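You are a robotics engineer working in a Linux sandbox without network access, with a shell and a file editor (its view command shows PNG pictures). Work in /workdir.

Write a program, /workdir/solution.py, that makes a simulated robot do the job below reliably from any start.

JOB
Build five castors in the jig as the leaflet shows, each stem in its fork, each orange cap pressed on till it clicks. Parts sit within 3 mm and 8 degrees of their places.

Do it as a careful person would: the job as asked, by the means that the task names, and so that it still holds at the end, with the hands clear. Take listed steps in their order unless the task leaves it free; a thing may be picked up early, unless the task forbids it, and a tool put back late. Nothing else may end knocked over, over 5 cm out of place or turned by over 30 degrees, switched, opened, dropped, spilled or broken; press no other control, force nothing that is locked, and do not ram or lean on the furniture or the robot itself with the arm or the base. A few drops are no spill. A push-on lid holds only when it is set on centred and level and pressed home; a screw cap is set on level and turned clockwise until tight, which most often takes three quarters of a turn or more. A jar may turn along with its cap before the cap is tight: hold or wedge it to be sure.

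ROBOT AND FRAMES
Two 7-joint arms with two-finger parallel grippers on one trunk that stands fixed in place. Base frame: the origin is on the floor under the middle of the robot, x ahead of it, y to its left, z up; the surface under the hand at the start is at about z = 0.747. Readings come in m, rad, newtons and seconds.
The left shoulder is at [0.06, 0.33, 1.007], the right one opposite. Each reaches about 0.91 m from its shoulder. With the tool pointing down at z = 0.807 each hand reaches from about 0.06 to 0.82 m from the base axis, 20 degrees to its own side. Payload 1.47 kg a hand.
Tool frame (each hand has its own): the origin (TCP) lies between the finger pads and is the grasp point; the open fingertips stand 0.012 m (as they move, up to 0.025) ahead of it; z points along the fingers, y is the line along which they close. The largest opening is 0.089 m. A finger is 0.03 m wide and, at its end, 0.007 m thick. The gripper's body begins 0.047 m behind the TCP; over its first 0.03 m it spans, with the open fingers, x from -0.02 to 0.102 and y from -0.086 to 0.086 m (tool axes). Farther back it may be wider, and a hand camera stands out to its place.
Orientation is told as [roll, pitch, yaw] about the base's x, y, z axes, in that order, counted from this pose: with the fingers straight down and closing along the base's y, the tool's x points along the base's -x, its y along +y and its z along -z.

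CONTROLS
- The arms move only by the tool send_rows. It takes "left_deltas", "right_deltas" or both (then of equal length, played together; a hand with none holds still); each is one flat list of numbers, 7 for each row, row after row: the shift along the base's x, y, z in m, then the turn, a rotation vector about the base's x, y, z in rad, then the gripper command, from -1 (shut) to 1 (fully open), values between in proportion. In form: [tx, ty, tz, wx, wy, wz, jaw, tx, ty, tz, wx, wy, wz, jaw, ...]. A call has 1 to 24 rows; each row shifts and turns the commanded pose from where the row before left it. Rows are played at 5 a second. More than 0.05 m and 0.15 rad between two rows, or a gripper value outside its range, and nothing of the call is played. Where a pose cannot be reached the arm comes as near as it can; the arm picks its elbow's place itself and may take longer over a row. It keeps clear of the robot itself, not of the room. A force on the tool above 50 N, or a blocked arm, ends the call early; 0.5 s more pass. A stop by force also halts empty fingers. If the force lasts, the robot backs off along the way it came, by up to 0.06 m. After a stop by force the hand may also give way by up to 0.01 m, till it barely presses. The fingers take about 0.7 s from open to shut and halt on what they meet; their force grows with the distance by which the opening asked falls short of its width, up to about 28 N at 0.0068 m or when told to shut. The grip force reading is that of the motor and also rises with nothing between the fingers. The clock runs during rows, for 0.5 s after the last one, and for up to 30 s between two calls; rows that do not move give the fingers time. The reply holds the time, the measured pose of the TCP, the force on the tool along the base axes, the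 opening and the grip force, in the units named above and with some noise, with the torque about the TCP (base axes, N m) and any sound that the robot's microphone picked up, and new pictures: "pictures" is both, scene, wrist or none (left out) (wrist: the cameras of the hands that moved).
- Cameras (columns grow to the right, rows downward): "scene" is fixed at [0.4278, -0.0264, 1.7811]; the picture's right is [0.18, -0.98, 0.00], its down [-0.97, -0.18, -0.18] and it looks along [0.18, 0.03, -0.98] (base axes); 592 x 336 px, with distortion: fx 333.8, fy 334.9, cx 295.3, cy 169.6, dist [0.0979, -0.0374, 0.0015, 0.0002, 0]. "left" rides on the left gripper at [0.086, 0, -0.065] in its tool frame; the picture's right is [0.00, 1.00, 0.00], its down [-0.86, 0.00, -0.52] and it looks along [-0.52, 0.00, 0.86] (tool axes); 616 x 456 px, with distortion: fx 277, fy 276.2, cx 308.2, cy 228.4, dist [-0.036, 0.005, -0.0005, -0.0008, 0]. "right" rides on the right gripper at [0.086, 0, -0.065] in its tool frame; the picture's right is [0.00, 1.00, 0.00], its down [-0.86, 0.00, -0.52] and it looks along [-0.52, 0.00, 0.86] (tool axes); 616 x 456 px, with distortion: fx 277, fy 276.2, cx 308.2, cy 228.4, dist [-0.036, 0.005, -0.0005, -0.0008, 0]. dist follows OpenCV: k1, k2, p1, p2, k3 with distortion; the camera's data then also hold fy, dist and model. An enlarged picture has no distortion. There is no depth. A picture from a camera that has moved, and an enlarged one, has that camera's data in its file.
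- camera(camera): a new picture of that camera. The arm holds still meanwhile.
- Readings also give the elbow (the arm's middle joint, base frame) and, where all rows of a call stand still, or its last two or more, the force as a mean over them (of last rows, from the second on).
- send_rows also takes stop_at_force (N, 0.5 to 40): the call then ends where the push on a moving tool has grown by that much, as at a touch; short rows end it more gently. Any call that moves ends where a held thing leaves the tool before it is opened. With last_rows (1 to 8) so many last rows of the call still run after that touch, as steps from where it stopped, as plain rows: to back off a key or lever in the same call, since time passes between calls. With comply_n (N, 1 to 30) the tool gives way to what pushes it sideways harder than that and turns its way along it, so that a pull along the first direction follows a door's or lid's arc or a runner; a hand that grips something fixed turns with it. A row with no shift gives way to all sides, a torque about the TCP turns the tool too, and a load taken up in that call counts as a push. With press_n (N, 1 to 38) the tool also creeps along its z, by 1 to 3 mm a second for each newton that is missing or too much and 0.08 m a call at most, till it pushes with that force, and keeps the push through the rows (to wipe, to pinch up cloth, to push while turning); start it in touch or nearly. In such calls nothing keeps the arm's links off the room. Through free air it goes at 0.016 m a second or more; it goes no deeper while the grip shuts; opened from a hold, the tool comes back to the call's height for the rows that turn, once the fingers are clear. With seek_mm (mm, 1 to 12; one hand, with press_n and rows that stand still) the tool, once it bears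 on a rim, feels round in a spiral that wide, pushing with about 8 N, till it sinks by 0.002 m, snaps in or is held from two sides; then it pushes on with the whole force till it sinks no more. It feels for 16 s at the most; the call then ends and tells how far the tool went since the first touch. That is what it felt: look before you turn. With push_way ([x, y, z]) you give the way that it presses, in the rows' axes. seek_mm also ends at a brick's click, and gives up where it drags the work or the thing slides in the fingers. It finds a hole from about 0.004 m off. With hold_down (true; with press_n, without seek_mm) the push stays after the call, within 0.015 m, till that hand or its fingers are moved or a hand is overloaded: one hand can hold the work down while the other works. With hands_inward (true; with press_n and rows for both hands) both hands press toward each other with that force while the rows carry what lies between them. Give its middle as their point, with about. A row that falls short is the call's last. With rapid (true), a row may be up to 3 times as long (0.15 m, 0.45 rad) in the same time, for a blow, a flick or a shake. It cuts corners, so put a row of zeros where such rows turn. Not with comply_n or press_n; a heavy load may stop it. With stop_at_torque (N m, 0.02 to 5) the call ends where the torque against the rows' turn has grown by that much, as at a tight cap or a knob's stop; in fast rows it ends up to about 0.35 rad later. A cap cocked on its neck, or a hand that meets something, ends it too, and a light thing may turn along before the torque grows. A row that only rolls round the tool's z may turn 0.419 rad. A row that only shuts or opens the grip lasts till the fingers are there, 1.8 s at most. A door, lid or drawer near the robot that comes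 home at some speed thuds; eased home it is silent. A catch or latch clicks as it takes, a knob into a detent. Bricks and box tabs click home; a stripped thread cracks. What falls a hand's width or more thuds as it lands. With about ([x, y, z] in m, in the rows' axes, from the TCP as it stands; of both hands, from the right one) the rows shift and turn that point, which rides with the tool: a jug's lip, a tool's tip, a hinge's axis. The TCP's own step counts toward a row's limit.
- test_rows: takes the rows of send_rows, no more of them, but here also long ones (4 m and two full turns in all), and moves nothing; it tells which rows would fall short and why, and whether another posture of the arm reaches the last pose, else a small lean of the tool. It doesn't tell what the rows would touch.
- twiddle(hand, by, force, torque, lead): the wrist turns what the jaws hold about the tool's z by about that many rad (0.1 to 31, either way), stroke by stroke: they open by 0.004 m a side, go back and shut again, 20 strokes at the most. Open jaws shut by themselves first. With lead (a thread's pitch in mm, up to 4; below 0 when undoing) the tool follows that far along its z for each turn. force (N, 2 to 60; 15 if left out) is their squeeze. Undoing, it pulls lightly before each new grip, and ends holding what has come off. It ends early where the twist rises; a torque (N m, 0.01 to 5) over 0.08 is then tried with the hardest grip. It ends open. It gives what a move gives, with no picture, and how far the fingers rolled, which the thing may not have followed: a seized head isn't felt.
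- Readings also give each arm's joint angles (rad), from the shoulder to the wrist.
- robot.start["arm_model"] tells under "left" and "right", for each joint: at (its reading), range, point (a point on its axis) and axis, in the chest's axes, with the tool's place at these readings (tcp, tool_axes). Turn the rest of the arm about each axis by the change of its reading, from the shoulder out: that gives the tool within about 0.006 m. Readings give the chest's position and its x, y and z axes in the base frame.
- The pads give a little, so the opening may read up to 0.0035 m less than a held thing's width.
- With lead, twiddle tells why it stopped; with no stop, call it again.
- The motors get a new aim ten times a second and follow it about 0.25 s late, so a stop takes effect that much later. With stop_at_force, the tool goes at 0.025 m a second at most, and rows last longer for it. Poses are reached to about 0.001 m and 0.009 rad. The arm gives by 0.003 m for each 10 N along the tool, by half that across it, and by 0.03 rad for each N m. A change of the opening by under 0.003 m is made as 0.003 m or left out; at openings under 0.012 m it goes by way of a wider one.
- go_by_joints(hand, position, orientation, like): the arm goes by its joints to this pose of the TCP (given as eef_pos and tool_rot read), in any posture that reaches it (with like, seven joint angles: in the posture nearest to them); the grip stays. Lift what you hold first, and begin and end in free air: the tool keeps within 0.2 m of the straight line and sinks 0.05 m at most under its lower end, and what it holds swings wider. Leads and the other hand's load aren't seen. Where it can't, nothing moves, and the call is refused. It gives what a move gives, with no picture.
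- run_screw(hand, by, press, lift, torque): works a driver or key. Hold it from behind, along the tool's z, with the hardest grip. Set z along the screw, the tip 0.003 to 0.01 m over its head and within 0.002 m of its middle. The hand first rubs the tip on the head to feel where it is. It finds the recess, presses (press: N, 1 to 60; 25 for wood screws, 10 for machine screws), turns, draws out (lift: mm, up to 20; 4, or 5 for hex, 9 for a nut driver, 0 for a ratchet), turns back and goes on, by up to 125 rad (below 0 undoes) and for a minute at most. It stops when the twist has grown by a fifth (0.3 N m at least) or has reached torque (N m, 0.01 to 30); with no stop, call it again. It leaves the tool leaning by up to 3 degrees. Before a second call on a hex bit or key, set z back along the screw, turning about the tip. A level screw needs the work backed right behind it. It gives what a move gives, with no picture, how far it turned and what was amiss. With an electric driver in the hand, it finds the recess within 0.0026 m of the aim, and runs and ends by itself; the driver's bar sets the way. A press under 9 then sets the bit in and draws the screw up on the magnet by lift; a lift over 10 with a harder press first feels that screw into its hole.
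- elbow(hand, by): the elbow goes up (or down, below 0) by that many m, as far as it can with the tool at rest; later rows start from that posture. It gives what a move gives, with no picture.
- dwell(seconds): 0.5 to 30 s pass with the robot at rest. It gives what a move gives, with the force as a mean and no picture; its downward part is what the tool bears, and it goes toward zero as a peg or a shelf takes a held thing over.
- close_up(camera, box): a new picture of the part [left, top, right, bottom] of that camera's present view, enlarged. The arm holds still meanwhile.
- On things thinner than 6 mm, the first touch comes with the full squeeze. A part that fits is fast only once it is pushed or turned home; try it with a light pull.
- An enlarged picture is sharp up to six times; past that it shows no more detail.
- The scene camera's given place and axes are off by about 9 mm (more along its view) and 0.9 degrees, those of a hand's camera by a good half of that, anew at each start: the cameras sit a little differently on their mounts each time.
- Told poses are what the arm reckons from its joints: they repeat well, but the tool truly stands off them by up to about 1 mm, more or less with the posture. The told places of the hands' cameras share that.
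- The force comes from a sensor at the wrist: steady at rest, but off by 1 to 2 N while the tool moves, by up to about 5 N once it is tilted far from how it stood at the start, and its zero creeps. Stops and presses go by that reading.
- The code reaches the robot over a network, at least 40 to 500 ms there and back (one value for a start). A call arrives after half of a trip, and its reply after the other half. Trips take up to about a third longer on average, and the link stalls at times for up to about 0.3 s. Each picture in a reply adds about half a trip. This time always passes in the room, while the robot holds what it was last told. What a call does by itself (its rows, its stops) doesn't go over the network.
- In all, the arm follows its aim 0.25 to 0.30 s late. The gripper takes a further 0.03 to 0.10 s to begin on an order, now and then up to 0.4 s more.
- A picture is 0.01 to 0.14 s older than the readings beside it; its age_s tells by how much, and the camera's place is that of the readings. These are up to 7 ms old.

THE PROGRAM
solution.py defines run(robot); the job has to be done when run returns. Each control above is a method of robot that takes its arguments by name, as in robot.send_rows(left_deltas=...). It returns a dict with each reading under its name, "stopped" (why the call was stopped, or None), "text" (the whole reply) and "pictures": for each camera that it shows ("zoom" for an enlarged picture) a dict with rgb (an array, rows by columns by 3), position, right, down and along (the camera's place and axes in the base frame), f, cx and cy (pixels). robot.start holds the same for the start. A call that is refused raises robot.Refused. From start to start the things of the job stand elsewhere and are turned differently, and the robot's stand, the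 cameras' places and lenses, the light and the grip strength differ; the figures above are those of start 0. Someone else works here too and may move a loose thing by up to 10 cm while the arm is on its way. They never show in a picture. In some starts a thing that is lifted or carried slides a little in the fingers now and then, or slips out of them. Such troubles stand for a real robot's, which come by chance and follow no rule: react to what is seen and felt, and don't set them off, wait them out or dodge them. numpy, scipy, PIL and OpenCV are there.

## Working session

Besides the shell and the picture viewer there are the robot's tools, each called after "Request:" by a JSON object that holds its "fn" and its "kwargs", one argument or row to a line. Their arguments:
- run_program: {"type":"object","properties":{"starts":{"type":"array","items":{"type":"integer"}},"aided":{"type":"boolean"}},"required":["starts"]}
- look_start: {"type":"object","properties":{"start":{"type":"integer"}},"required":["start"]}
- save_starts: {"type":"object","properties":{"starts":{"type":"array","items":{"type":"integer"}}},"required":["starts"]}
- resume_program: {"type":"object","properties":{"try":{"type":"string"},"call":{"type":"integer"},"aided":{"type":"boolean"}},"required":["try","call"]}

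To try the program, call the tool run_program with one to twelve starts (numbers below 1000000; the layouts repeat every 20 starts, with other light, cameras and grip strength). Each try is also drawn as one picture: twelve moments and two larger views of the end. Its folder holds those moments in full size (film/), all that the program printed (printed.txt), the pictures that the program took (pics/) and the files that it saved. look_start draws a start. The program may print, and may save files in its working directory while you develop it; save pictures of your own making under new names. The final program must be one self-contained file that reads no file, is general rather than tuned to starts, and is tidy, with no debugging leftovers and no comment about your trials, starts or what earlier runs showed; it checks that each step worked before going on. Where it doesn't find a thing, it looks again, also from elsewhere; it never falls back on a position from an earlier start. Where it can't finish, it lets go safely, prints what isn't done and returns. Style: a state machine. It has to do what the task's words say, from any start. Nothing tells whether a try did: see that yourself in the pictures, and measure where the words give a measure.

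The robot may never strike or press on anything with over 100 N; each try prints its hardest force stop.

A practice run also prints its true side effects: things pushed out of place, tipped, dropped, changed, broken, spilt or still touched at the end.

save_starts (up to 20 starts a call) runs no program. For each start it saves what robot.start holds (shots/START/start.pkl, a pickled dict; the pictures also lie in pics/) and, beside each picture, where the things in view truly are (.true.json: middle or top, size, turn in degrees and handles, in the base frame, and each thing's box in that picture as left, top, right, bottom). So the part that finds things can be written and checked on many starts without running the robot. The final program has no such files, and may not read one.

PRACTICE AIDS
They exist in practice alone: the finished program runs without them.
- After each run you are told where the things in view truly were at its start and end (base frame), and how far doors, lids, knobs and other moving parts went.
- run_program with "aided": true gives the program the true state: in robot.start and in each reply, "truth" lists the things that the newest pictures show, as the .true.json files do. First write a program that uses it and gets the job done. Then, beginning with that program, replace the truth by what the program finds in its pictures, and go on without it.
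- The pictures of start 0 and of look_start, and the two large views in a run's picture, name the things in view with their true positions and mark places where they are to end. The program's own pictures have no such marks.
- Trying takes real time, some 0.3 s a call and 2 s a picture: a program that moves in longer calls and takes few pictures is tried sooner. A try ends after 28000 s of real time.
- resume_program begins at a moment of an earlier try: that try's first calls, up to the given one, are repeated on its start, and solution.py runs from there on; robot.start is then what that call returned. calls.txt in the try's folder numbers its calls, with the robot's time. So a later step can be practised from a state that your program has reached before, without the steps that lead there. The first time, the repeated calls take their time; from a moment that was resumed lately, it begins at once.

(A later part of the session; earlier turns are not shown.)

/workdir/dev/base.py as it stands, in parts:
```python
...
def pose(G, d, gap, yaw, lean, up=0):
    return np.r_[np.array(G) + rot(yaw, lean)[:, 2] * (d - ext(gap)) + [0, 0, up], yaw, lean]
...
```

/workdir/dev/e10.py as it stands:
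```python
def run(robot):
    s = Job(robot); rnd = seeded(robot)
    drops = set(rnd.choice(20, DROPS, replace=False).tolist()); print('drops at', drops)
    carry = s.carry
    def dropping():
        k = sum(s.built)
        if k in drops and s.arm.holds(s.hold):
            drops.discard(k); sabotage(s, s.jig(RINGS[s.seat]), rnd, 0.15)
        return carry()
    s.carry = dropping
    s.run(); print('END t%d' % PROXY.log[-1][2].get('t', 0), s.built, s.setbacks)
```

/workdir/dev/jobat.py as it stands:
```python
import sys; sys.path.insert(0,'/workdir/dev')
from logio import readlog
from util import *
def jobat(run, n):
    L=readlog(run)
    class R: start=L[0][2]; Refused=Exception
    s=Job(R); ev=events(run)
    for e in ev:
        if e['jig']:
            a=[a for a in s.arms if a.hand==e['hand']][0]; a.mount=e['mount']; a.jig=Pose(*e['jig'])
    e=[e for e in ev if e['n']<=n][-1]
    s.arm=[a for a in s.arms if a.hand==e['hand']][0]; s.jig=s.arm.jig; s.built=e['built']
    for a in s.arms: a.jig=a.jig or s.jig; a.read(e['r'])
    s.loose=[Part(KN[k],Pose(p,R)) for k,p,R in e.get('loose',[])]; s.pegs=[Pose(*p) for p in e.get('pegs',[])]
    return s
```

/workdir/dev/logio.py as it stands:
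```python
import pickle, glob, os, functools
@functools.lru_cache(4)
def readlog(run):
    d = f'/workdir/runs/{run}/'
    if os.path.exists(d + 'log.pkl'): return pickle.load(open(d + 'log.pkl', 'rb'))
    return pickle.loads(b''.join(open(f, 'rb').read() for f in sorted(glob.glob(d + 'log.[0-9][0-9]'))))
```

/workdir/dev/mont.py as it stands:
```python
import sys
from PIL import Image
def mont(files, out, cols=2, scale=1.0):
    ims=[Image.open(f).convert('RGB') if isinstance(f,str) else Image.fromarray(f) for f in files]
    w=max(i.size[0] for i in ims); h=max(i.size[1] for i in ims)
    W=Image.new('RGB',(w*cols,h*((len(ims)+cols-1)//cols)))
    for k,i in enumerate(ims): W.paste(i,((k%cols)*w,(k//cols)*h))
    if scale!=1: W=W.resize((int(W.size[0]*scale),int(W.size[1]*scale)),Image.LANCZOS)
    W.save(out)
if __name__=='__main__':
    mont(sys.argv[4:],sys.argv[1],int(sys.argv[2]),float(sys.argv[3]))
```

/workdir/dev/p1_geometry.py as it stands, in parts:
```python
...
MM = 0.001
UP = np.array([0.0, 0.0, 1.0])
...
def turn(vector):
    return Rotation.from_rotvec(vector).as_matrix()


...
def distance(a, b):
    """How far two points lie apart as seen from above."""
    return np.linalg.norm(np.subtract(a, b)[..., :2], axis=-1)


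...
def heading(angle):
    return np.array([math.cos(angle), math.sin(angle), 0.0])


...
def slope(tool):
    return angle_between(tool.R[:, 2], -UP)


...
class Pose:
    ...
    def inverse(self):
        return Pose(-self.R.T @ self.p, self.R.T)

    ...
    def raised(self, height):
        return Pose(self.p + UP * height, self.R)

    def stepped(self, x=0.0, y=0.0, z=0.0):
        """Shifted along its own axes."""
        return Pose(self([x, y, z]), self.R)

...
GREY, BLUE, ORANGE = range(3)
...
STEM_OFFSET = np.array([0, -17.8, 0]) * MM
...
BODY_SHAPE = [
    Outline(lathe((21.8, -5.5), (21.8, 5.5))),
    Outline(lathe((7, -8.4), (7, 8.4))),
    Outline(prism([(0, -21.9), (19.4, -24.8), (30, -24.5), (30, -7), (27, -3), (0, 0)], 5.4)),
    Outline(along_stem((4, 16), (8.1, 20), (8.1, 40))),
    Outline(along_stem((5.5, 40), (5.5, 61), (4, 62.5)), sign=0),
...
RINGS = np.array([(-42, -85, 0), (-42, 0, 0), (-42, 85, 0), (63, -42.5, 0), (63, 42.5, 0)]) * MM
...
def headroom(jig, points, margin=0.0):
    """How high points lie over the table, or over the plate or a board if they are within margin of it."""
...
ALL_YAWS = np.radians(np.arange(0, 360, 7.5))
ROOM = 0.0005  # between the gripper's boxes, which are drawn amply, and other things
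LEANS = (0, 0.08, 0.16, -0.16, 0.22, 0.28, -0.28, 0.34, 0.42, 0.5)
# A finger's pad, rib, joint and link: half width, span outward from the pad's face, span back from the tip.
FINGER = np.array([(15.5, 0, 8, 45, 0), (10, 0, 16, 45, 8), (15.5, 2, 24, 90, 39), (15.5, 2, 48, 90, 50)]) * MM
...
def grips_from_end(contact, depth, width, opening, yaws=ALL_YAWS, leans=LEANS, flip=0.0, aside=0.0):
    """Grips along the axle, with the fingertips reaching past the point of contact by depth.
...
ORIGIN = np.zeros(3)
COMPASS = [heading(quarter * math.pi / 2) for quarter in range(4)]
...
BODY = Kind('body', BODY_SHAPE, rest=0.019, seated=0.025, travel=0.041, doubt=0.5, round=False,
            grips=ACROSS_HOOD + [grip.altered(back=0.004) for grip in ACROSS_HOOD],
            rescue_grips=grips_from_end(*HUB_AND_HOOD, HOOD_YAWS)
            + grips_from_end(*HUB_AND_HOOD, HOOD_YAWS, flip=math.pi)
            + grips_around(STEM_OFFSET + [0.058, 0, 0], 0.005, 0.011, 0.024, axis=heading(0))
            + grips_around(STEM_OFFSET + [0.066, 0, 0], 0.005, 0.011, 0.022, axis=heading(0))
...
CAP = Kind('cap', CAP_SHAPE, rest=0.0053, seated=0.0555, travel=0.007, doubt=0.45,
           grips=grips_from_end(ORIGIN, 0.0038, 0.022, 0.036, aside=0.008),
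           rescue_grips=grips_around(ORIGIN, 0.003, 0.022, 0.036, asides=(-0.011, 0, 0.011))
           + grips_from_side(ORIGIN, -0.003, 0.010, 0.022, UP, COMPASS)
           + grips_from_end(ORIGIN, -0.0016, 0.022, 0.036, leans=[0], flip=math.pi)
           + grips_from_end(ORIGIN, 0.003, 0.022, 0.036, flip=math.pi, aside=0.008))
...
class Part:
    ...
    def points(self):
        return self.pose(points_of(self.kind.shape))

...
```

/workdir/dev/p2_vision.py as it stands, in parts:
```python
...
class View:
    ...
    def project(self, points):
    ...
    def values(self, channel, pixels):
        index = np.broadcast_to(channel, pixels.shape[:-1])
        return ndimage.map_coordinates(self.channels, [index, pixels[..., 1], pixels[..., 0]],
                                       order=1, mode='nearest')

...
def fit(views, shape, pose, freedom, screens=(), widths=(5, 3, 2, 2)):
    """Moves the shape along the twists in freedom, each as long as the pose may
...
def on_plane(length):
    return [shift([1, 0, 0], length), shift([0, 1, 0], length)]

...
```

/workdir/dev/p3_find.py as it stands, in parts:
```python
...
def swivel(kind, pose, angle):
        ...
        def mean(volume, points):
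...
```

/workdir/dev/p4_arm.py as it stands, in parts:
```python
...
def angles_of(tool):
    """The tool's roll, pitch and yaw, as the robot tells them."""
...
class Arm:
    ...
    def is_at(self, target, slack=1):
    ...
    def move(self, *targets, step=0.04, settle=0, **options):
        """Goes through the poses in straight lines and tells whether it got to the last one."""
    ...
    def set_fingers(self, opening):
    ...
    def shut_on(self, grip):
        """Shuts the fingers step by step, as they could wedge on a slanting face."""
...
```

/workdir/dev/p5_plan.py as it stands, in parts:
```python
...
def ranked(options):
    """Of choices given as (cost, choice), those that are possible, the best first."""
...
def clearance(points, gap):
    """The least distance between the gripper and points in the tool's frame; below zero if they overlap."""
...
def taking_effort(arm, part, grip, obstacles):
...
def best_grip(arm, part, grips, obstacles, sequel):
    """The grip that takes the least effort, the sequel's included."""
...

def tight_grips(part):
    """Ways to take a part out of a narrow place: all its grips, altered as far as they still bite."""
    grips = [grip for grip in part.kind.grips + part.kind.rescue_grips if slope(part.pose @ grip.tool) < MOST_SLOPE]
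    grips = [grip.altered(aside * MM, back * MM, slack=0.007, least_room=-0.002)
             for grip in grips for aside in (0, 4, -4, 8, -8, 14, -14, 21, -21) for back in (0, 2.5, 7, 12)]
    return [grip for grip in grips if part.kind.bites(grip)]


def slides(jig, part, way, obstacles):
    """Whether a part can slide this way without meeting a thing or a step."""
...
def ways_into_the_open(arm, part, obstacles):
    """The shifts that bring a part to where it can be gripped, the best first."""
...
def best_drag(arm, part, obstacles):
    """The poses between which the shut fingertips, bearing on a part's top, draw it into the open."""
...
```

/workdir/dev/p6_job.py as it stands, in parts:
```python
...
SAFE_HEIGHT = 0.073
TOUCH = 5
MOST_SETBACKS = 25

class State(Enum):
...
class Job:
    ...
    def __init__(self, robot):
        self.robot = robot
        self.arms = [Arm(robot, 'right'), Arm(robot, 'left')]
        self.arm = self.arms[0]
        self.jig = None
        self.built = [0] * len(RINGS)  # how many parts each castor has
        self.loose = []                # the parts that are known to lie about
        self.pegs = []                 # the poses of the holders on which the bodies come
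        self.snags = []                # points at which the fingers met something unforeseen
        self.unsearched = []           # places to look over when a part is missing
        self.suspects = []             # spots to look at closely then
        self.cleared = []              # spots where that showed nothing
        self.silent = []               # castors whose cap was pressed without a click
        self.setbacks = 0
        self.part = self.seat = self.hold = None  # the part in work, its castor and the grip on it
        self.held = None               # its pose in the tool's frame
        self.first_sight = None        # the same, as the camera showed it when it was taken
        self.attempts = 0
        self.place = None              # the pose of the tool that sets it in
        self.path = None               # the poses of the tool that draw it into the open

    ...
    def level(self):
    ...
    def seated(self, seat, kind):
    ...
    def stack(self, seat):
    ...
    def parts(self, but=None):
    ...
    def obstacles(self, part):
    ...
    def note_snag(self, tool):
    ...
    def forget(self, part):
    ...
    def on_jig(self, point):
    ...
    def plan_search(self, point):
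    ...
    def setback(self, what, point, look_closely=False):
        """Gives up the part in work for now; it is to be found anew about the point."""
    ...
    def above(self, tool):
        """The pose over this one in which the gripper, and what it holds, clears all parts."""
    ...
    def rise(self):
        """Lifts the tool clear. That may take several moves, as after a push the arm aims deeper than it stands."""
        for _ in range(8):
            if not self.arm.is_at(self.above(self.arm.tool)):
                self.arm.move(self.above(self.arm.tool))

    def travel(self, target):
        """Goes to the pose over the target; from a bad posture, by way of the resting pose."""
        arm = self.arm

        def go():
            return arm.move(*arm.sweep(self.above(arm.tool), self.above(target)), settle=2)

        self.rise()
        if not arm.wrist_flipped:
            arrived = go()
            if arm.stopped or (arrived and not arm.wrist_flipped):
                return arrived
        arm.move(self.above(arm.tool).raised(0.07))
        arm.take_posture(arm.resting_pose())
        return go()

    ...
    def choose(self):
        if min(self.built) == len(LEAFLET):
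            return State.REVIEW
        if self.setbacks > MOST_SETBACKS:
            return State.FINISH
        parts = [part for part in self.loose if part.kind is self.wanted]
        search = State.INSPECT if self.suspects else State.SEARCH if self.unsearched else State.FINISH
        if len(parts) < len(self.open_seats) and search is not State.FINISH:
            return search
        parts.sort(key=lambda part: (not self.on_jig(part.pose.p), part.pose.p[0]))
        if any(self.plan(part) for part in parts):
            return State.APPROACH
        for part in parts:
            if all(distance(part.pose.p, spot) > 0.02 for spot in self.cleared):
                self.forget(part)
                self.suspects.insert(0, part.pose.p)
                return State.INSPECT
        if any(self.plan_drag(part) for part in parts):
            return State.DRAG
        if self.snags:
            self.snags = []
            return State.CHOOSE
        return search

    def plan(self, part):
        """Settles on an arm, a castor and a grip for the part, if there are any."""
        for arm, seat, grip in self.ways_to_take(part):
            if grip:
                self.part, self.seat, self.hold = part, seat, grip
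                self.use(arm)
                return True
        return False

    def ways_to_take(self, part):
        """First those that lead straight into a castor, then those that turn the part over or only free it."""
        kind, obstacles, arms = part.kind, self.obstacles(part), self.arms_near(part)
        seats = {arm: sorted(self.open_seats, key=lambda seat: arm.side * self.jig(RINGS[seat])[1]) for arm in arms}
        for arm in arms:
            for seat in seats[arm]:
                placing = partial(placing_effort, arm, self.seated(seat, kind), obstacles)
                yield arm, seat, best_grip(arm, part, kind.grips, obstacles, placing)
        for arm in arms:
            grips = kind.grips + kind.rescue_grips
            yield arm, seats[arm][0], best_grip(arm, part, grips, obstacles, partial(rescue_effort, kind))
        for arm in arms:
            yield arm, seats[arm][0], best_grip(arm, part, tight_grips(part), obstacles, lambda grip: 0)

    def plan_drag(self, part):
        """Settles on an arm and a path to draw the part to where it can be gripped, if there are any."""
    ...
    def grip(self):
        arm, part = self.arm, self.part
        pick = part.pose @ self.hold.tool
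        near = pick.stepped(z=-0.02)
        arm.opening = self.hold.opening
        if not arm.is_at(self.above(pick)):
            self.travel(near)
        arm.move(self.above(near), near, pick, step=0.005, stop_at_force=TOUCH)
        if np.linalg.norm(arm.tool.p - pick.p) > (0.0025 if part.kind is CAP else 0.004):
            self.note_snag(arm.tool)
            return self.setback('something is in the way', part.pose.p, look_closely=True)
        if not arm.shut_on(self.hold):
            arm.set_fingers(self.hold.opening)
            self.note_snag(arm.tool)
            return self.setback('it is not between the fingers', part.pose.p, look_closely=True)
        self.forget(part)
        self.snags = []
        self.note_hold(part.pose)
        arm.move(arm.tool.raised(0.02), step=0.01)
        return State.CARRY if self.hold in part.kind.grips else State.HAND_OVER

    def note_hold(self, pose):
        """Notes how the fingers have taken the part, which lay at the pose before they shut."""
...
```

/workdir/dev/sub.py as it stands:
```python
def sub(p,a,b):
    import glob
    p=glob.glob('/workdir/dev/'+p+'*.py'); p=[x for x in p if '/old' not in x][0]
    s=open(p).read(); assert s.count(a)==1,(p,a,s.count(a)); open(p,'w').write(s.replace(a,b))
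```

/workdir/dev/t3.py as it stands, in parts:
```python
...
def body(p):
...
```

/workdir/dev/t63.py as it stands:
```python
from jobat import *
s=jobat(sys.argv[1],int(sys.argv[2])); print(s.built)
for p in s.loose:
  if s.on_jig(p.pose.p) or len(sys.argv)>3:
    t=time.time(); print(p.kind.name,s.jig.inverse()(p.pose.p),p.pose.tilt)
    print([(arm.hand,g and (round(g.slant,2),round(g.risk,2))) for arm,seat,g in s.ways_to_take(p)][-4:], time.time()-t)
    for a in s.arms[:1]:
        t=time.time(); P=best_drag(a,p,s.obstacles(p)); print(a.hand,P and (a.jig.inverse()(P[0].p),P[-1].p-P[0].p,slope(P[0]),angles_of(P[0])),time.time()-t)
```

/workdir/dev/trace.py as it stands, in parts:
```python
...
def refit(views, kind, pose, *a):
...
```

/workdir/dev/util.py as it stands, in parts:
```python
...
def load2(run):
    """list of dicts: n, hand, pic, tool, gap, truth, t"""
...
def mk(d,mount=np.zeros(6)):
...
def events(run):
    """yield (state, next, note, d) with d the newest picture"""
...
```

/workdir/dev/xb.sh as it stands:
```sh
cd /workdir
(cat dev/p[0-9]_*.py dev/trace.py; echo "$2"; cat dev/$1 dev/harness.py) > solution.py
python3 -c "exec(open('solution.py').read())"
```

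```bash
cd /workdir/dev; PYTHONPATH=. python3 - <<'E'
from sub import sub
sub('p5_', '''def effort(arm, tool, gap, obstacles, least_room=ROOM):
    """How awkward a pose is for the arm; infinite if it is out of reach or too tight."""''',
'''def effort(arm, tool, gap, obstacles, least_room=ROOM, stroke=0.0):
    """How awkward a pose is for the arm, the fingers shutting by stroke; infinite if out of reach or too tight."""''')
sub('p5_', '''    room = clearance(tool.inverse()(np.vstack([near, near - 0.012 * UP])), gap)
''', '''    near = tool.inverse()(np.vstack([near, near - 0.012 * UP]))
    room = min(clearance(near, width) for width in {gap, gap - stroke})
''')
sub('p5_', '''    return effort(arm, part.pose @ grip.tool, grip.opening, obstacles, grip.least_room) + grip.risk
''', '''    stroke = grip.opening - grip.width
    return effort(arm, part.pose @ grip.tool, grip.opening, obstacles, grip.least_room, stroke) + grip.risk
''')
E
cat > t67.py <<'E'
# regular plans with and without the shut-finger check
from jobat import *
run=sys.argv[1]
ev=events(run)
new=taking_effort
def old(arm, part, grip, obstacles): return effort(arm, part.pose @ grip.tool, grip.opening, obstacles, grip.least_room) + grip.risk
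import util
for e in ev:
    if str(e['next']).lower().endswith('approach'):
        s=jobat(run,e['n']); parts=[p for p in s.loose if p.kind is s.wanted]
        parts.sort(key=lambda part: (not s.on_jig(part.pose.p), part.pose.p[0])); p=parts[0]
        out=[]
        for f in (old,new):
            util.taking_effort=f
            t=time.time(); g=next(((a,seat,g) for a,seat,g in s.ways_to_take(p) if g),None)
            out.append(g and (g[0].hand[0],g[1],round(g[2].slant,2),round(g[2].tool.yaw,2),round(f(g[0],p,g[2],s.obstacles(p)),2),round(time.time()-t,1)))
        print(e['n'],p.kind.name,*out,flush=True)
E
python3 t67.py 036_start101
```

```text
36 axle wheel ('l', 0, 0.0, 0.0, np.float64(0.0), 0.6) ('l', 0, 0.0, 0.0, np.float64(0.0), 0.8)
60 axle wheel ('l', 3, 0.0, 0.0, np.float64(0.01), 0.6) ('l', 3, 0.0, 0.0, np.float64(0.01), 0.8)
91 axle wheel ('r', 2, 2.07, 0.65, np.float64(0.24), 2.3) ('r', 2, 2.07, 0.65, np.float64(0.24), 2.2)
136 axle wheel ('l', 3, 0.0, 0.0, np.float64(0.0), 0.5) ('l', 3, 0.0, 0.0, np.float64(0.0), 0.7)
160 axle wheel ('l', 1, 0.0, 0.0, np.float64(0.0), 0.3) ('l', 1, 0.0, 0.0, np.float64(0.0), 0.4)
184 axle wheel ('l', 4, 0.28, 0.26, np.float64(0.28), 0.9) ('l', 4, 0.28, 0.26, np.float64(0.28), 1.5)
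210 body ('r', 2, 0.0, 0.0, np.float64(0.0), 0.3) ('r', 2, 0.0, 0.0, np.float64(0.0), 0.4)
232 body ('r', 4, 0.0, 0.0, np.float64(0.01), 0.2) ('r', 4, 0.0, 0.0, np.float64(0.01), 0.3)
254 body ('r', 1, 0.0, 0.0, np.float64(0.01), 0.2) ('r', 1, 0.0, 0.0, np.float64(0.01), 0.2)
276 body ('r', 3, 0.0, 0.0, np.float64(0.01), 0.1) ('r', 3, 0.0, 0.0, np.float64(0.01), 0.1)
298 body ('r', 0, 0.28, 2.18, np.float64(0.29), 0.1) ('r', 0, 0.28, 2.18, np.float64(0.29), 0.1)
321 plain wheel ('l', 0, 0.0, 0.0, np.float64(0.0), 2.1) ('l', 0, 0.0, 0.0, np.float64(0.0), 2.2)
342 plain wheel ('l', 3, 0.0, 0.0, np.float64(0.0), 2.4) ('l', 3, 0.0, 0.0, np.float64(0.0), 2.4)
367 plain wheel ('l', 1, 0.0, 0.0, np.float64(0.0), 2.5) ('l', 1, 0.0, 0.0, np.float64(0.0), 3.9)
387 plain wheel ('l', 1, 0.0, 0.0, np.float64(0.01), 6.2) ('l', 1, 0.0, 0.0, np.float64(0.01), 5.9)
412 plain wheel ('l', 4, 0.0, 0.0, np.float64(0.0), 2.6) ('l', 4, 0.0, 0.0, np.float64(0.0), 2.8)
433 plain wheel ('l', 2, 0.22, 0.39, np.float64(0.22), 3.3) ('l', 2, 0.22, 0.39, np.float64(0.22), 3.1)
459 cap ('r', 2, 0.0, 0.0, np.float64(0.01), 31.0) ('r', 2, 0.0, 0.0, np.float64(0.01), 31.0)
486 cap ('r', 2, 0.0, 0.0, np.float64(0.77), 1.6) ('r', 2, 0.0, 0.0, np.float64(2.24), 39.0)
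508 cap ('r', 2, 0.0, 0.0, np.float64(0.73), 1.3) ('r', 2, 0.08, -1.83, np.float64(2.17), 53.6)
524 cap ('r', 2, 0.0, 0.0, np.float64(0.78), 0.9) ('r', 2, 0.16, 0.65, np.float64(2.64), 30.7)
540 cap ('r', 2, 0.0, 0.0, np.float64(0.75), 1.2) ('r', 2, 0.08, -0.92, np.float64(2.78), 39.0)
570 cap ('r', 4, 0.0, 0.0, np.float64(0.75), 1.4) ('r', 4, 0.08, -0.92, np.float64(2.78), 39.4)
616 cap ('l', 0, 0.0, 0.0, np.float64(0.0), 27.7) ('l', 0, 0.0, 0.0, np.float64(0.0), 27.1)
645 cap ('r', 4, 0.0, 0.0, np.float64(0.0), 28.3) ('r', 4, 0.0, 0.0, np.float64(0.0), 29.2)
671 cap ('r', 1, 0.0, 0.0, np.float64(0.0), 20.0) ('r', 1, 0.0, 0.0, np.float64(0.0), 21.5)
700 cap ('r', 1, 3.14, 0.39, np.float64(2.52), 23.0) ('r', 1, 3.14, -0.0, np.float64(2.88), 23.0)
716 cap ('r', 1, 2.98, 0.79, np.float64(2.6), 19.2) ('r', 1, 2.98, 0.52, np.float64(3.05), 22.8)
Still running in the background as job /tmp/bash_jobs.1000/853e0ca4d292 (pid 7761).
```

```bash
kill -- -$(cat /tmp/bash_jobs.1000/853e0ca4d292/pid); cd /workdir/dev; cat > t68.py <<'E'
# which caps on the plate can be gripped, gripped tightly, dragged
from jobat import *
import util, os
s=jobat('036_start101',486); s.loose=[]; arm=s.arms[0]; s.arm=arm; s.jig=arm.jig
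half=int(sys.argv[1])
for i,x in enumerate(range(-58,125,8)):
    if i%2!=half: continue
    row=''
    for y in range(-62,27,8):
        p=Part(CAP,arm.jig@Pose.level(np.array([x,y,5.3])*MM)); ob=s.obstacles(p)
        low=ob[ob[:,2]<p.points[:,2].max()]
        if distance(low,p.pose.p).min()<0.0108 or distance(arm.jig(RINGS),p.pose.p).min()<0.03: row+='  # '; continue
        if any(taking_effort(arm,p,g,ob)<math.inf for g in CAP.grips+CAP.rescue_grips): row+='  . '; continue
        best=-1
        for g in tight_grips(p):
            tool=p.pose@g.tool
            if taking_effort(arm,p,g,ob)<math.inf:
                near=ob[distance(ob,tool.stepped(z=-0.05).p)<0.13]; near=tool.inverse()(np.vstack([near,near-0.012*UP]))
                best=max(best,min(clearance(near,w) for w in (g.opening,g.width)))
                if best>ROOM: break
        d=best_drag(arm,p,ob)
        row+=' '+(' t' if best>ROOM else ' -' if best==-1 else '%2d'%round(best*1e3))+('D' if d else ' ')
    print('%4d'%x,row,flush=True)
E
export OMP_NUM_THREADS=1; (timeout 560 python3 t68.py 0 > /tmp/c0.txt &) ; timeout 560 python3 t68.py 1 > /tmp/c1.txt; sort -n /tmp/c0.txt /tmp/c1.txt
```

```text
 -58   #   #   0D  0D  #   #   #   #   #   #   #   # 
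 -50   #   #   #   #   #   #   #   #   #   #   #   # 
 -42   #   #   #   #   #   #   #   #   #   #   #   # 
 -34   #   #   #   #   #   #   #   #   #   #   #   # 
 -26   #   #  -1  -1   #   #   #   #   #   #   #   # 
 -18   #   #  -1D -1D  #   #   #   #   #   #   #   # 
 -10   #  -1D -1D -1D -1D  #   #   #   #   #   #   tD
  -2   .   tD  tD  #   #   #   #   #   #   tD  tD  . 
   6   .   .   tD  #   #   #   #   #   #   tD  .   . 
  14   .   .   tD  #   #   #   #   #   #   .   .   . 
  22   .   tD  0D  -D  #   #   #   #   tD  .   .   . 
  30   #   #   #   #   #   #   -D -1D  0D  tD  tD  # 
  38   #   #   #   #   #   #   #  -1D  0D  0D  #   # 
  46   #   #   #   #   #   #   #  -1D -1D  #   #   # 
  54   #   #   #   #   #   #   #   #  -1   #   #   # 
  62   #   #   #   #   #   #   #   #   0   #   #   # 
  78   #   #   #   #   #   #   #   #  -1D  #   #   # 
  94   #   #   #   #   #   #   0D  0D  0D -2D  #   # 
 110   #   #   #   tD  tD  .   .   .   .   #   #   # 
```

```bash
cd /workdir/dev; PYTHONPATH=. python3 - <<'E'
from sub import sub
sub('p5_', '''def tight_grips(part):
''', '''def tight_grips(part, least_room):
''')
sub('p5_', "slack=0.007, least_room=-0.002)", "slack=0.007, least_room=least_room)")
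sub('p6_', '''        if any(self.plan_drag(part) for part in parts):
            return State.DRAG
''', '''        if self.wanted is CAP and any(self.plan_drag(part) for part in parts):
            return State.DRAG
        if any(self.plan(part, BRUSHING) for part in parts):
            return State.APPROACH
''')
sub('p6_', '''    def plan(self, part):
        """Settles on an arm, a castor and a grip for the part, if there are any."""
        for arm, seat, grip in self.ways_to_take(part):
''', '''    def plan(self, part, least_room=ROOM):
        """Settles on an arm, a castor and a grip for the part, if there are any."""
        for arm, seat, grip in self.ways_to_take(part, least_room):
''')
sub('p6_', "    def ways_to_take(self, part):", "    def ways_to_take(self, part, least_room):")
sub('p6_', "best_grip(arm, part, tight_grips(part), obstacles", "best_grip(arm, part, tight_grips(part, least_room), obstacles")
sub('p1_', '''ROOM = 0.0005  # between the gripper's boxes, which are drawn amply, and other things
''', '''ROOM = 0.0005      # between the gripper's boxes, which are drawn amply, and other things
BRUSHING = -0.002  # the same where a part can't be got at otherwise
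''')
sub('p6_', '''        """Lifts the tool clear. That may take several moves, as after a push the arm aims deeper than it stands."""
        for _ in range(8):
            if not self.arm.is_at(self.above(self.arm.tool)):
                self.arm.move(self.above(self.arm.tool))
''', '''        """Lifts the tool clear and tells whether it came free.
        That may take several moves, as after a push the arm aims deeper than it stands."""
        arm = self.arm
        for _ in range(6):
            if arm.is_at(self.above(arm.tool)):
                return True
            arm.move(self.above(arm.tool), step=0.005, stop_at_force=PULL)
        return not arm.stopped
''')
sub('p6_', '''        self.rise()
        if not arm.wrist_flipped:
''', '''        if not self.rise():
            return False
        if not arm.wrist_flipped:
''')
sub('p6_', '''TOUCH = 5
''', '''TOUCH, PULL = 5, 12
''')
sub('p6_', '''        self.held = None
        self.plan_search(point)
''', '''        self.held = None
        self.rise()
        self.plan_search(point)
''')
sub('p6_', '''        if not arm.shut_on(self.hold):
            arm.set_fingers(self.hold.opening)
            self.note_snag(arm.tool)
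            return self.setback('it is not between the fingers', part.pose.p, look_closely=True)
        self.forget(part)
        self.snags = []
        self.note_hold(part.pose)
        arm.move(arm.tool.raised(0.02), step=0.01)
        return State.CARRY if self.hold in part.kind.grips else State.HAND_OVER
''', '''        gripped = arm.shut_on(self.hold)
        if gripped:
            self.forget(part)
            self.note_hold(part.pose)
        if not (gripped and self.rise()):
            arm.set_fingers(self.hold.opening)
            self.note_snag(arm.tool)
            what = 'it did not come up' if gripped else 'it is not between the fingers'
            return self.setback(what, part.pose.p, look_closely=True)
        self.snags = []
        return State.CARRY if self.hold in part.kind.grips else State.HAND_OVER
''')
E
sed -i 's/s.ways_to_take(p)/s.ways_to_take(p,ROOM)/' t63.py
cat > t69.py <<'E'
from jobat import *
STEM=BODY_SHAPE[2:5]
for run in sys.argv[1:]:
    D=[d for d in load2(run) if not d['zoom']][-2:]
    s=jobat(run,D[-1]['n']); V=[mk(d,s.arm.mount) for d in D]
    out=[]
    for seat in range(5):
        goal=s.seated(seat,BODY).pose
        screens=[p.figure for k in range(5) for p in s.stack(k)[2:]]
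        a=fit(V,STEM,goal,on_plane(0.0005)+swivel(BODY,goal,0.03),screens)
        b=refit(V,BODY,goal,0.0015,screens)
        out.append('%.2f/%4.1f %.2f/%4.1f |'%(a.support,np.degrees(a.pose.yaw-goal.yaw),b.support,np.degrees(b.pose.yaw-goal.yaw)))
    print(run,s.built,*out,flush=True)
E
python3 t69.py $(ls ../runs | grep -E '^03[36]'); python3 t63.py 036_start101 486;  python3 t63.py 036_start101 700
```

```text
033_start92 [4, 4, 4, 4, 4] 0.51/ 1.3 0.47/-2.4 | 0.55/ 1.4 0.60/-1.0 | 0.39/ 0.2 0.48/-0.1 | 0.44/-0.3 0.43/ 5.9 | 0.45/-1.1 0.60/-2.6 |
033_start93 [4, 4, 4, 4, 4] 0.52/ 0.1 0.54/-3.9 | 0.56/ 0.8 0.64/-0.7 | 0.46/-0.3 0.53/ 0.1 | 0.37/ 0.1 0.42/ 7.9 | 0.46/-0.4 0.58/-0.8 |
033_start94 [3, 4, 4, 4, 4] 0.58/ 5.6 0.32/-7.1 | 0.83/-0.9 0.43/-11.8 | 0.00/ 0.0 0.00/-8.6 | 0.52/ 3.0 0.53/-8.5 | 0.00/ 0.0 0.00/-8.6 |
033_start95 [4, 4, 4, 4, 4] 0.54/ 0.6 0.49/-3.0 | 0.56/ 1.1 0.60/-1.6 | 0.43/-1.2 0.55/-1.0 | 0.35/ 0.8 0.45/ 8.1 | 0.50/-0.7 0.58/-1.5 |
033_start96 [4, 4, 4, 4, 4] 0.51/ 1.0 0.55/-2.5 | 0.59/ 0.8 0.64/-1.7 | 0.46/-2.8 0.53/-1.9 | 0.38/-4.6 0.42/ 7.3 | 0.43/-0.7 0.58/-2.1 |
033_start97 [3, 3, 2, 3, 3] 0.20/ 0.9 0.27/ 2.9 | 0.20/ 2.7 0.39/ 3.4 | 0.46/ 1.3 0.68/-1.3 | 0.52/ 0.9 0.47/-15.9 | 0.27/ 2.7 0.57/ 0.2 |
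036_start100 [4, 4, 4, 4, 4] 0.51/ 0.2 0.56/-2.5 | 0.57/ 0.3 0.67/-1.9 | 0.58/-0.2 0.58/-0.3 | 0.48/ 0.1 0.43/ 4.9 | 0.47/-0.9 0.58/-1.0 |
036_start101 [4, 4, 4, 4, 4] 0.29/-0.5 0.46/-11.4 | 0.55/ 1.1 0.58/ 0.6 | 0.50/ 0.1 0.48/-3.7 | 0.39/-0.3 0.57/-2.3 | 0.47/ 0.3 0.54/-4.7 |
036_start102 [4, 4, 4, 4, 4] 0.52/-0.7 0.53/-3.5 | 0.55/-0.6 0.69/-2.4 | 0.44/-1.0 0.52/-0.6 | 0.38/ 0.1 0.47/ 8.0 | 0.45/-0.3 0.56/-0.5 |
036_start103 [4, 4, 4, 4, 4] 0.57/-0.1 0.62/-2.8 | 0.60/ 1.2 0.64/ 0.3 | 0.54/ 2.0 0.46/-3.0 | 0.45/ 1.1 0.44/-4.1 | 0.58/ 0.8 0.59/-4.3 |
036_start98 [4, 4, 4, 4, 4] 0.54/-0.3 0.52/-3.5 | 0.60/ 0.5 0.70/-1.3 | 0.49/-0.1 0.53/-0.2 | 0.38/-0.6 0.41/ 7.8 | 0.53/-1.2 0.57/-1.4 |
036_start99 [4, 4, 4, 4, 4] 0.51/ 0.9 0.51/-2.2 | 0.59/ 1.3 0.66/-1.1 | 0.46/ 0.1 0.54/-0.0 | 0.42/ 0.5 0.50/ 7.2 | 0.47/-0.1 0.54/-0.8 |
[3, 3, 3, 3, 3]
cap [-0.0443 -0.0447  0.0053] 0.0
[('right', None), ('left', None), ('right', None), ('left', None)] 52.415093183517456
right None 4.92419695854187
[4, 3, 4, 3, 4]
cap [-0.0158 -0.0525  0.0048] 3.141592627780225
[('right', None), ('left', None), ('right', None), ('left', None)] 44.92019009590149
right (array([-0.0114, -0.0447,  0.0361]), array([ 0.0277, -0.0115,  0.    ]), 0.15999999999999873, array([ 0.    , -0.16  ,  1.0472])) 18.041296243667603
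```

```bash
cd /workdir/dev; PYTHONPATH=. python3 - <<'E'
from sub import sub
sub('p5_', '''    tools = ranked((effort(arm, touch.tool, 0, obstacles) + np.linalg.norm(off), touch.tool)
                   for off in [ORIGIN, *COMPASS] for touch in grips_from_end(top + 0.005 * off, 0, 0, 0, aside=0.013))
''', '''    spots = [top] + [top + off * heading(yaw) for off in (0.0025, 0.005) for yaw in ALL_YAWS[::4]]
    tools = ranked((effort(arm, touch.tool, 0, obstacles) + 200 * distance(spot, top), touch.tool)
                   for spot in spots for touch in grips_from_end(spot, 0, 0, 0, aside=0.013))
''')
E
cat > t69.py <<'E'
from jobat import *
for run in sys.argv[1:]:
    D=[d for d in load2(run) if not d['zoom']][-2:]
    s=jobat(run,D[-1]['n']); V=[mk(d,s.arm.mount) for d in D]
    if min(s.built)<4: continue
    out=[]
    for seat in range(5):
        goal=s.seated(seat,BODY).pose
        for v in V:
            b=v.values(BLUE,v.project(goal(STEM_OFFSET+np.array([(50.5,0,-2),(50.5,-9,2),(50.5,9,2)])*MM)))
            out.append('%5.2f/%.2f'%(b[0],b[1:].max()))
        out.append('|')
    print(run,*out,flush=True)
E
export OMP_NUM_THREADS=1; (python3 t63.py 036_start101 486 > /tmp/c0.txt &); python3 t69.py $(ls ../runs | grep -E '^03[36]'); sleep 45; cat /tmp/c0.txt
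```

```text
033_start92 -0.02/0.35 -0.03/0.30 | -0.01/0.32 -0.03/0.35 | -0.01/0.30 -0.04/0.36 | -0.05/0.30 -0.09/0.09 | -0.05/0.34 -0.10/0.24 |
033_start93 -0.01/0.37  0.01/0.23 | -0.02/0.31 -0.02/0.37 |  0.01/0.31 -0.03/0.38 | -0.05/0.31 -0.05/0.12 | -0.02/0.34 -0.17/0.23 |
033_start95  0.02/0.41  0.04/0.35 |  0.02/0.36  0.01/0.39 |  0.03/0.42  0.01/0.42 | -0.01/0.33 -0.07/0.12 |  0.00/0.41 -0.35/0.33 |
033_start96 -0.05/0.34 -0.04/0.23 | -0.05/0.30 -0.07/0.33 | -0.05/0.22 -0.08/0.34 | -0.09/0.28 -0.10/0.08 | -0.08/0.28 -0.20/0.21 |
036_start100  0.02/0.42  0.05/0.36 |  0.02/0.36  0.03/0.40 |  0.02/0.39  0.01/0.43 | -0.02/0.36 -0.03/0.20 | -0.01/0.42 -0.33/0.37 |
036_start101  0.33/0.37  0.33/0.33 | -0.02/0.32  0.02/0.32 | -0.04/0.29 -0.03/0.30 | -0.04/0.33  0.07/0.31 | -0.04/0.22 -0.03/0.27 |
036_start102 -0.03/0.35 -0.01/0.28 | -0.03/0.29 -0.03/0.34 | -0.04/0.32 -0.05/0.40 | -0.07/0.28 -0.09/0.15 | -0.06/0.34 -0.24/0.25 |
036_start103 -0.03/0.36  0.06/0.27 | -0.05/0.30 -0.03/0.30 | -0.06/0.28 -0.07/0.25 | -0.07/0.31 -0.03/0.33 | -0.08/0.28 -0.06/0.27 |
036_start98  0.03/0.44  0.07/0.38 |  0.03/0.37  0.03/0.42 |  0.05/0.43  0.02/0.43 |  0.00/0.37 -0.01/0.22 |  0.02/0.42 -0.12/0.37 |
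036_start99 -0.00/0.39  0.01/0.33 | -0.00/0.36 -0.01/0.38 |  0.02/0.40 -0.02/0.42 | -0.03/0.30 -0.03/0.25 | -0.01/0.40 -0.21/0.35 |
```

```bash
cd /workdir/dev; PYTHONPATH=. python3 - <<'E'
from sub import sub
sub('p3_', '''def swivel(kind, pose, angle):
''', '''def stem_in_fork(views, body):
    """Whether a stem hides the blue of the fork between its prongs, as it does with a body in this pose."""
    points = body(STEM_OFFSET + np.array([(50.5, 0, -2), (50.5, -9, 2), (50.5, 9, 2)]) * MM)
    blue = np.array([view.values(BLUE, view.project(points)) for view in views])
    return np.mean(blue[:, 1:].max(1) - blue[:, 0]) > 0.1


def swivel(kind, pose, angle):
''')
sub('p6_', '''        """Looks whether all the castors still stand upright in their rings."""''',
 '''        """Looks whether all the castors still stand upright in their rings, each stem in its fork."""''')
sub('p6_', '''does not stand right in the jig')
''', '''does not stand right in the jig')
            elif not stem_in_fork(views, self.seated(seat, BODY).pose):
                print(f'Not done: the stem of castor {seat + 1} is not in its fork')
''')
E
cd ..; sh dev/xb.sh e10.py 'DROPS = 3'
```

```text
(no output)
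```

```bash
sleep 20; cat /tmp/c0.txt
```

```text
(no output)
```

```bash
ps aux | grep t63 | head -3; cd /workdir/dev; OMP_NUM_THREADS=1 timeout 500 python3 -u t63.py 036_start101 486
```

```text
agent     8020  0.0  0.0   4320  2692 ?        S    23:50   0:00 grep t63
[3, 3, 3, 3, 3]
cap [-0.0443 -0.0447  0.0053] 0.0
[('right', None), ('left', None), ('right', None), ('left', None)] 51.28191423416138
right None 29.231284141540527
```

```bash
cd /workdir/dev; cat > t70.py <<'E'
from jobat import *
s=jobat('036_start101',486); p=[p for p in s.loose if s.on_jig(p.pose.p)][0]; arm=s.arms[0]; ob=s.obstacles(p)
top=np.r_[p.pose.p[:2],p.points[:,2].max()]
for off in (0,0.0025):
    spot=top+off*heading(math.pi/2)
    R=[]
    for g in grips_from_end(spot,0,0,0,aside=0.013):
        t=g.tool
        if effort(arm,t,0,ob,-1)<math.inf:
            near=ob[distance(ob,t.p)<0.13]; R.append((round(clearance(t.inverse()(np.vstack([near,near-0.012*UP])),0)*1e3,1),round(slope(t),2),round(angles_of(t)[2],2)))
    print(off,sorted(R)[::-1][:8])
for L in (0.012,0.02,0.03,0.05):
    print(L,[int(np.degrees(y)) for y in ALL_YAWS if slides(arm.jig,p,L*heading(y),ob)])
print(ways_into_the_open(arm,p,ob))
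E
python3 t70.py
```

```text
0 [(np.float64(-0.2), 0.0, np.float64(1.57)), (np.float64(-0.2), 0.0, np.float64(-1.57)), (np.float64(-0.6), 0.0, np.float64(1.44)), (np.float64(-0.6), 0.0, np.float64(-1.7)), (np.float64(-0.9), 0.0, np.float64(2.23)), (np.float64(-0.9), 0.0, np.float64(-0.92)), (np.float64(-1.0), 0.08, np.float64(3.14)), (np.float64(-1.1), 0.16, np.float64(3.01))]
0.0025 [(np.float64(1.6), 0.0, np.float64(1.44)), (np.float64(1.6), 0.0, np.float64(-1.7)), (np.float64(0.9), 0.0, np.float64(1.31)), (np.float64(0.9), 0.0, np.float64(-1.83)), (np.float64(0.5), 0.0, np.float64(1.83)), (np.float64(0.5), 0.0, np.float64(1.57)), (np.float64(0.5), 0.0, np.float64(-1.31)), (np.float64(0.5), 0.0, np.float64(-1.57))]
0.012 [0, 7, 14, 22, 29, 142, 150, 157, 165, 172, 180, 187, 195, 345, 352]
0.02 [0, 7, 14, 22, 150, 157, 165, 172, 180, 187, 195, 352]
0.03 [0, 7, 14, 22, 150, 157, 165, 172, 180, 187, 195, 352]
0.05 [0, 352]
[]
```

```bash
cd /workdir/dev; cat > t71.py <<'E'
from jobat import *
s=jobat('036_start101',486); s.loose=[]; arm=s.arms[0]; s.arm=arm; s.jig=arm.jig
for flip in (0,math.pi):
  for x in (-58,-64,-69,-74):
    p=Part(CAP,arm.jig@Pose(np.array([x,-43.5,5.3])*MM,turn([flip,0,0]))); ob=s.obstacles(p)
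    G=CAP.grips+CAP.rescue_grips; t=time.time(); T=tight_grips(p,ROOM); t1=time.time()-t
    a=[taking_effort(arm,p,g,ob) for g in G]; b=[taking_effort(arm,p,g,ob) for g in T]
    g=T[np.argmin(b)]
    print(flip,x,len(G),np.isfinite(a).sum(),len(T),np.isfinite(b).sum(),min(b),g.slant,g.risk,g.tool.yaw,t1,time.time()-t,flush=True)
E
python3 t71.py
```

```text
0 -58 3080 0 6502 0 inf 0.0 0.20999999999999996 0.0 0.4960951805114746 19.07539701461792
0 -64 3080 0 6502 3 2.9460507409525385 0.4199999999999995 1.27 0.0 0.5337934494018555 15.036799192428589
0 -69 3080 0 6502 68 1.6949809032007765 0.0 0.77 0.0 0.4657316207885742 12.816118478775024
0 -74 3080 0 6502 205 1.152413224844113 0.08000000000000052 0.53 3.141592653589793 0.4827992916107178 15.347347736358643
3.141592653589793 -58 3080 0 7056 2 1.1146955208565803 3.1415926325163688 0.37 1.7016960206944711 0.5538177490234375 19.074455976486206
3.141592653589793 -64 3080 2 7056 16 0.9607752285015209 3.141592653589793 0.20999999999999996 1.5707963267948963 0.6405434608459473 17.7353458404541
3.141592653589793 -69 3080 2 7056 93 0.9302370501633721 3.141592653589793 0.20999999999999996 1.5707963267948963 0.7007017135620117 14.39529538154602
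3.141592653589793 -74 3080 2 7056 238 0.9296896476422953 3.141592653589793 0.20999999999999996 1.5707963267948963 0.6000173091888428 19.334312915802002
```

```bash
cd /workdir/dev; PYTHONPATH=. python3 - <<'E'
from sub import sub
sub('p5_', '''    grips, options = (part.kind.grips + part.kind.rescue_grips)[::5], []
    for length in (0.012, 0.02, 0.03, 0.05, 0.1):
        for way in (length * heading(yaw) for yaw in ALL_YAWS[::3]):
''', '''    grips, options = tight_grips(part, ROOM)[::23], []
    for length in (0.012, 0.018, 0.024, 0.03, 0.04, 0.06, 0.1):
        for way in (length * heading(yaw) for yaw in ALL_YAWS[::2]):
''')
E
sed -i 's/^    print(\[(arm.hand.*$//' t63.py; export OMP_NUM_THREADS=1; (python3 t63.py 036_start101 700 > /tmp/c0.txt &) ; python3 t63.py 036_start101 486; sleep 15; cat /tmp/c0.txt
```

```text
[3, 3, 3, 3, 3]
cap [-0.0443 -0.0447  0.0053] 0.0
right (array([-0.0486, -0.0422,  0.0344]), array([-0.0386, -0.0104,  0.    ]), 0.0, array([-0.    , -0.    ,  1.7017])) 58.84448742866516
```

```bash
cd /workdir/dev; cat /tmp/c0.txt; PYTHONPATH=. python3 - <<'E'
from sub import sub
sub('p5_', '''    """Whether a part can slide this way without meeting a thing or a step."""''','''    """Whether a part can slide this way without meeting a thing or a step, and without tipping over an edge."""''')
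sub('p5_', '''    return room.min() > room[0] - 0.002 and np.ptp(headroom(jig, part.points + path, -0.002).min(1)) < 0.002
''', '''    steps = [np.ptp(headroom(jig, points + path, -0.002).min(1)) for points in (part.points, part.pose.p)]
    return room.min() > room[0] - 0.002 and max(steps) < 0.002
''')
E
export OMP_NUM_THREADS=1; python3 t63.py 036_start101 486; cd ..; sh dev/xb.sh e10.py 'DROPS = 3'
```

```text
[3, 3, 3, 3, 3]
cap [-0.0443 -0.0447  0.0053] 0.0
right (array([-0.0443, -0.0422,  0.0344]), array([-0.03,  0.  ,  0.  ]), 0.0, array([-0.    , -0.    ,  1.4399])) 48.81640839576721
```

```bash
cd /workdir/dev; cat /tmp/c0.txt; python3 rb3.py 026_start61 357 e13.py 'NOTIGHT = False; SPOTS = [(-44,-43),(-16,-52),(42,-4),(-24,42),(58,1)]'
```

```text
[4, 3, 4, 3, 4]
cap [-0.0158 -0.0525  0.0048] 3.141592627780225
right (array([-0.0114, -0.0447,  0.0361]), array([ 0.0127, -0.0127,  0.    ]), 0.15999999999999873, array([ 0.    , -0.16  ,  1.0472])) 82.10382580757141
(357, 'release', 'CHOOSE') [3, 3, 3, 3, 3] plain wheel left
```

Request:
{"fn": "resume_program", "kwargs": {
  "try": "026_start61",
  "call": 357,
  "aided": true
}}

```text
start 61: the program ran to its end; ended at 2740 s after 551 calls; force stops 0; side effects: none; picture: runs/037_start61/film.png
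truly, at the start (base frame, m): axle wheel middle [0.489, 0.158, 0.777], turned -90.0 degrees; castor body middle [0.496, -0.218, 0.767], turned -180.0 degrees; plain wheel middle [0.491, 0.234, 0.756], turned -86.0 degrees; axle wheel middle [0.566, 0.164, 0.777], turned -82.0 degrees; castor body middle [0.576, -0.218, 0.767], turned -180.0 degrees; plain wheel middle [0.564, 0.251, 0.756], turned -89.0 degrees; axle wheel middle [0.64, 0.175, 0.777], turned -85.0 degrees; castor body middle [0.656, -0.218, 0.767], turned -180.0 degrees; plain wheel middle [0.663, 0.25, 0.756], turned -92.0 degrees; axle wheel middle [0.739, 0.164, 0.777], turned -91.0 degrees; castor body middle [0.736, -0.218, 0.767], turned -180.0 degrees; plain wheel middle [0.745, 0.249, 0.756], turned -82.0 degrees; axle wheel middle [0.813, 0.164, 0.777], turned -85.0 degrees; castor body middle [0.816, -0.218, 0.767], turned -180.0 degrees; plain wheel middle [0.815, 0.243, 0.756], turned -90.0 degrees; axle cap middle [0.513, -0.292, 0.753], turned -92.0 degrees
truly, at the end (base frame, m): axle wheel middle [0.505, -0.105, 0.781], turned -113.0 degrees; castor body middle [0.526, 0.067, 0.777], turned -89.0 degrees; plain wheel middle [0.505, -0.105, 0.794], turned -99.0 degrees; axle wheel middle [0.611, -0.063, 0.781], turned -96.0 degrees; castor body middle [0.631, 0.024, 0.777], turned -90.0 degrees; plain wheel middle [0.611, -0.063, 0.794], turned -88.0 degrees; axle wheel middle [0.505, -0.02, 0.781], turned -106.0 degrees; castor body middle [0.526, -0.019, 0.777], turned -90.0 degrees; plain wheel middle [0.505, -0.02, 0.794], turned -89.0 degrees; axle wheel middle [0.61, 0.023, 0.781], turned -105.0 degrees; castor body middle [0.631, -0.061, 0.777], turned -90.0 degrees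; plain wheel middle [0.61, 0.023, 0.794], turned -80.0 degrees; axle wheel middle [0.505, 0.065, 0.781], turned -91.0 degrees; castor body middle [0.525, -0.104, 0.777], turned -90.0 degrees; plain wheel middle [0.505, 0.065, 0.794], turned -84.0 degrees; axle cap middle [0.505, -0.105, 0.808], turned -139.0 degrees
```

```bash
cd /workdir; cat runs/037_start61/out.txt | cut -c1-170
```

```text
DROP cap #18 [504 -62 753] 0.006
cap: it slipped out of the fingers
  search #21 0004 [499 -63] [ 505 -105] [505 -20]
  inspect #30 [499 -63] c[499 -63 758] t0 s0.64 |  
#35 Rc2 s0.79 sh0.9 v1.00 F30 True
DROP cap #75 [532 -71 753] 0.018000000000000002
cap: it slipped out of the fingers
  search #78 0003 [535 -72] [ 505 -105]
  inspect #87 [535 -72] c[534 -73 758] t0 s0.70 |  
#92 Rc4 l0.08 s0.81 sl0.94 [ 0 -1  0  0  1  0] sh1.1 v1.00 F30 True
DROP cap #132 [590 -23 753] 0.038000000000000006
cap: it slipped out of the fingers
  search #135 0002 [532  35] [610 -62]
  inspect #144 [532  35] c[535  33 763] t83 s0.72 |  
  inspect #154 [499 -63] c[499 -63 758] t0 s0.71 |  
  inspect #164 [534 -73] c[535 -73 758] t0 s0.68 |  
DRAG #164 [499.  -62.9 758.1] t0.00 [-24.   0.   0.] lean 0.00
cap: drawn into the open, to be taken there
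   end off [ 0.8 -0.5 59.3] None [1.2, -1.0, -1.3]
  inspect #180 [475 -63] c[478 -62 758] t0 s0.76 |  
   #184 Rc1 l0.16 w22 r1.1 s0.55 t0 z4.0 hand over #191 PUT_DOWN
cap: laid down, to be taken anew
  inspect #206 [377  20] c[378  22 746] t0 s0.79 |  
#212 Lc0 s0.61 t0 z-8.0 sh1.3 v1.00 F30 True
  inspect #244 [535 -73] c[534 -73 757] t0 s0.63 |  
  inspect #254 [535  33] c[534  33 762] t84 s0.72 |  
DRAG #256 [533.6 -73.4 757.1] t0.00 [15.6 -9.   0. ] lean 0.08
cap: drawn into the open, to be taken there
   end off [-0.7 -0.3 61.1] None [1.1, -1.5, -1.1]
  inspect #271 [549 -82] c[549 -81 758] t0 s0.71 |  
DROP cap #289 [523  23 753] 0.026000000000000002
cap: it slipped out of the fingers
  search #292 0001 [505 -20]
  inspect #301 [505 -20] c[520  22 758] t180 s0.74 |  
  inspect #311 [520  22] c[520  22 758] t180 s0.77 |  
DRAG #313 [534.5  32.9 761.8] t1.48 [ 21.2 -21.2   0. ] lean 0.16
cap: drawn into the open, to be taken there
   end off [ 0.  -0.4 52.1] None [-0.7, -1.2, 0.5]
  inspect #328 [556  12] c[544  28 763] t56 s0.79 |  
  inspect #338 [520  22] c[519  22 757] t179 s0.90 |  
DRAG #338 [544.   27.6 763.3] t0.99 [  0. -18.   0.] lean 0.08
cap: drawn into the open, to be taken there
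   end off [ 0.1  0.3 51.9] None [-0.7, -1.1, 0.4]
  inspect #354 [544  10] c[545  17 762] t85 s0.88 |  
   #359 Lc3 l1.82 w22 r0.4 s0.84 t84 z7.7 hand over #366 PUT_DOWN
cap: laid down, to be taken anew
  inspect #381 [377 -59] c[373 -60 750] t82 s0.99 |  
   #386 Lc3 l3.14 w22 s0.62 t0 z4.0 CHOOSE
   #392 Rc1 l1.07 w22 s1.00 t80 z-4.0 hand over #400 PUT_DOWN
cap: laid down, to be taken anew
  inspect #415 [377  20] c[380  22 746] t0 s0.73 |  
#421 Lc3 s0.66 t0 z-8.0 sh1.3 v0.94 F30 True
  inspect #453 [519  23] c[519  22 757] t179 s0.94 |  
   REFUSED go_by_joints it found no way there; nothing moved
   #458 Lc1 l3.14 w22 s0.77 t180 z3.5 hand over #487 CARRY
DROP cap #493 [606 -18 753] 0.03
cap: it slipped out of the fingers
  search #496 0000 [586 -29]
  inspect #505 [586 -29] c[587 -28 758] t180 s0.92 |  
   REFUSED go_by_joints it found no way there; nothing moved
   #510 Rc1 l3.14 w22 r0.8 s0.88 t180 z3.5 hand over #536 CARRY
#510 Rc1 l3.14 w22 r0.8 s0.88 t180 z3.5 sl0.89 [  0   1   0   0 -34   0] sh1.8 v0.98 F20 True
END [4, 4, 4, 4, 4] 15
```

```bash
cd /workdir; mkdir -p dev/old9; cp dev/p?_*.py dev/old9/; sh dev/xb.sh e10.py 'DROPS = 3'
```

```text
(no output)
```

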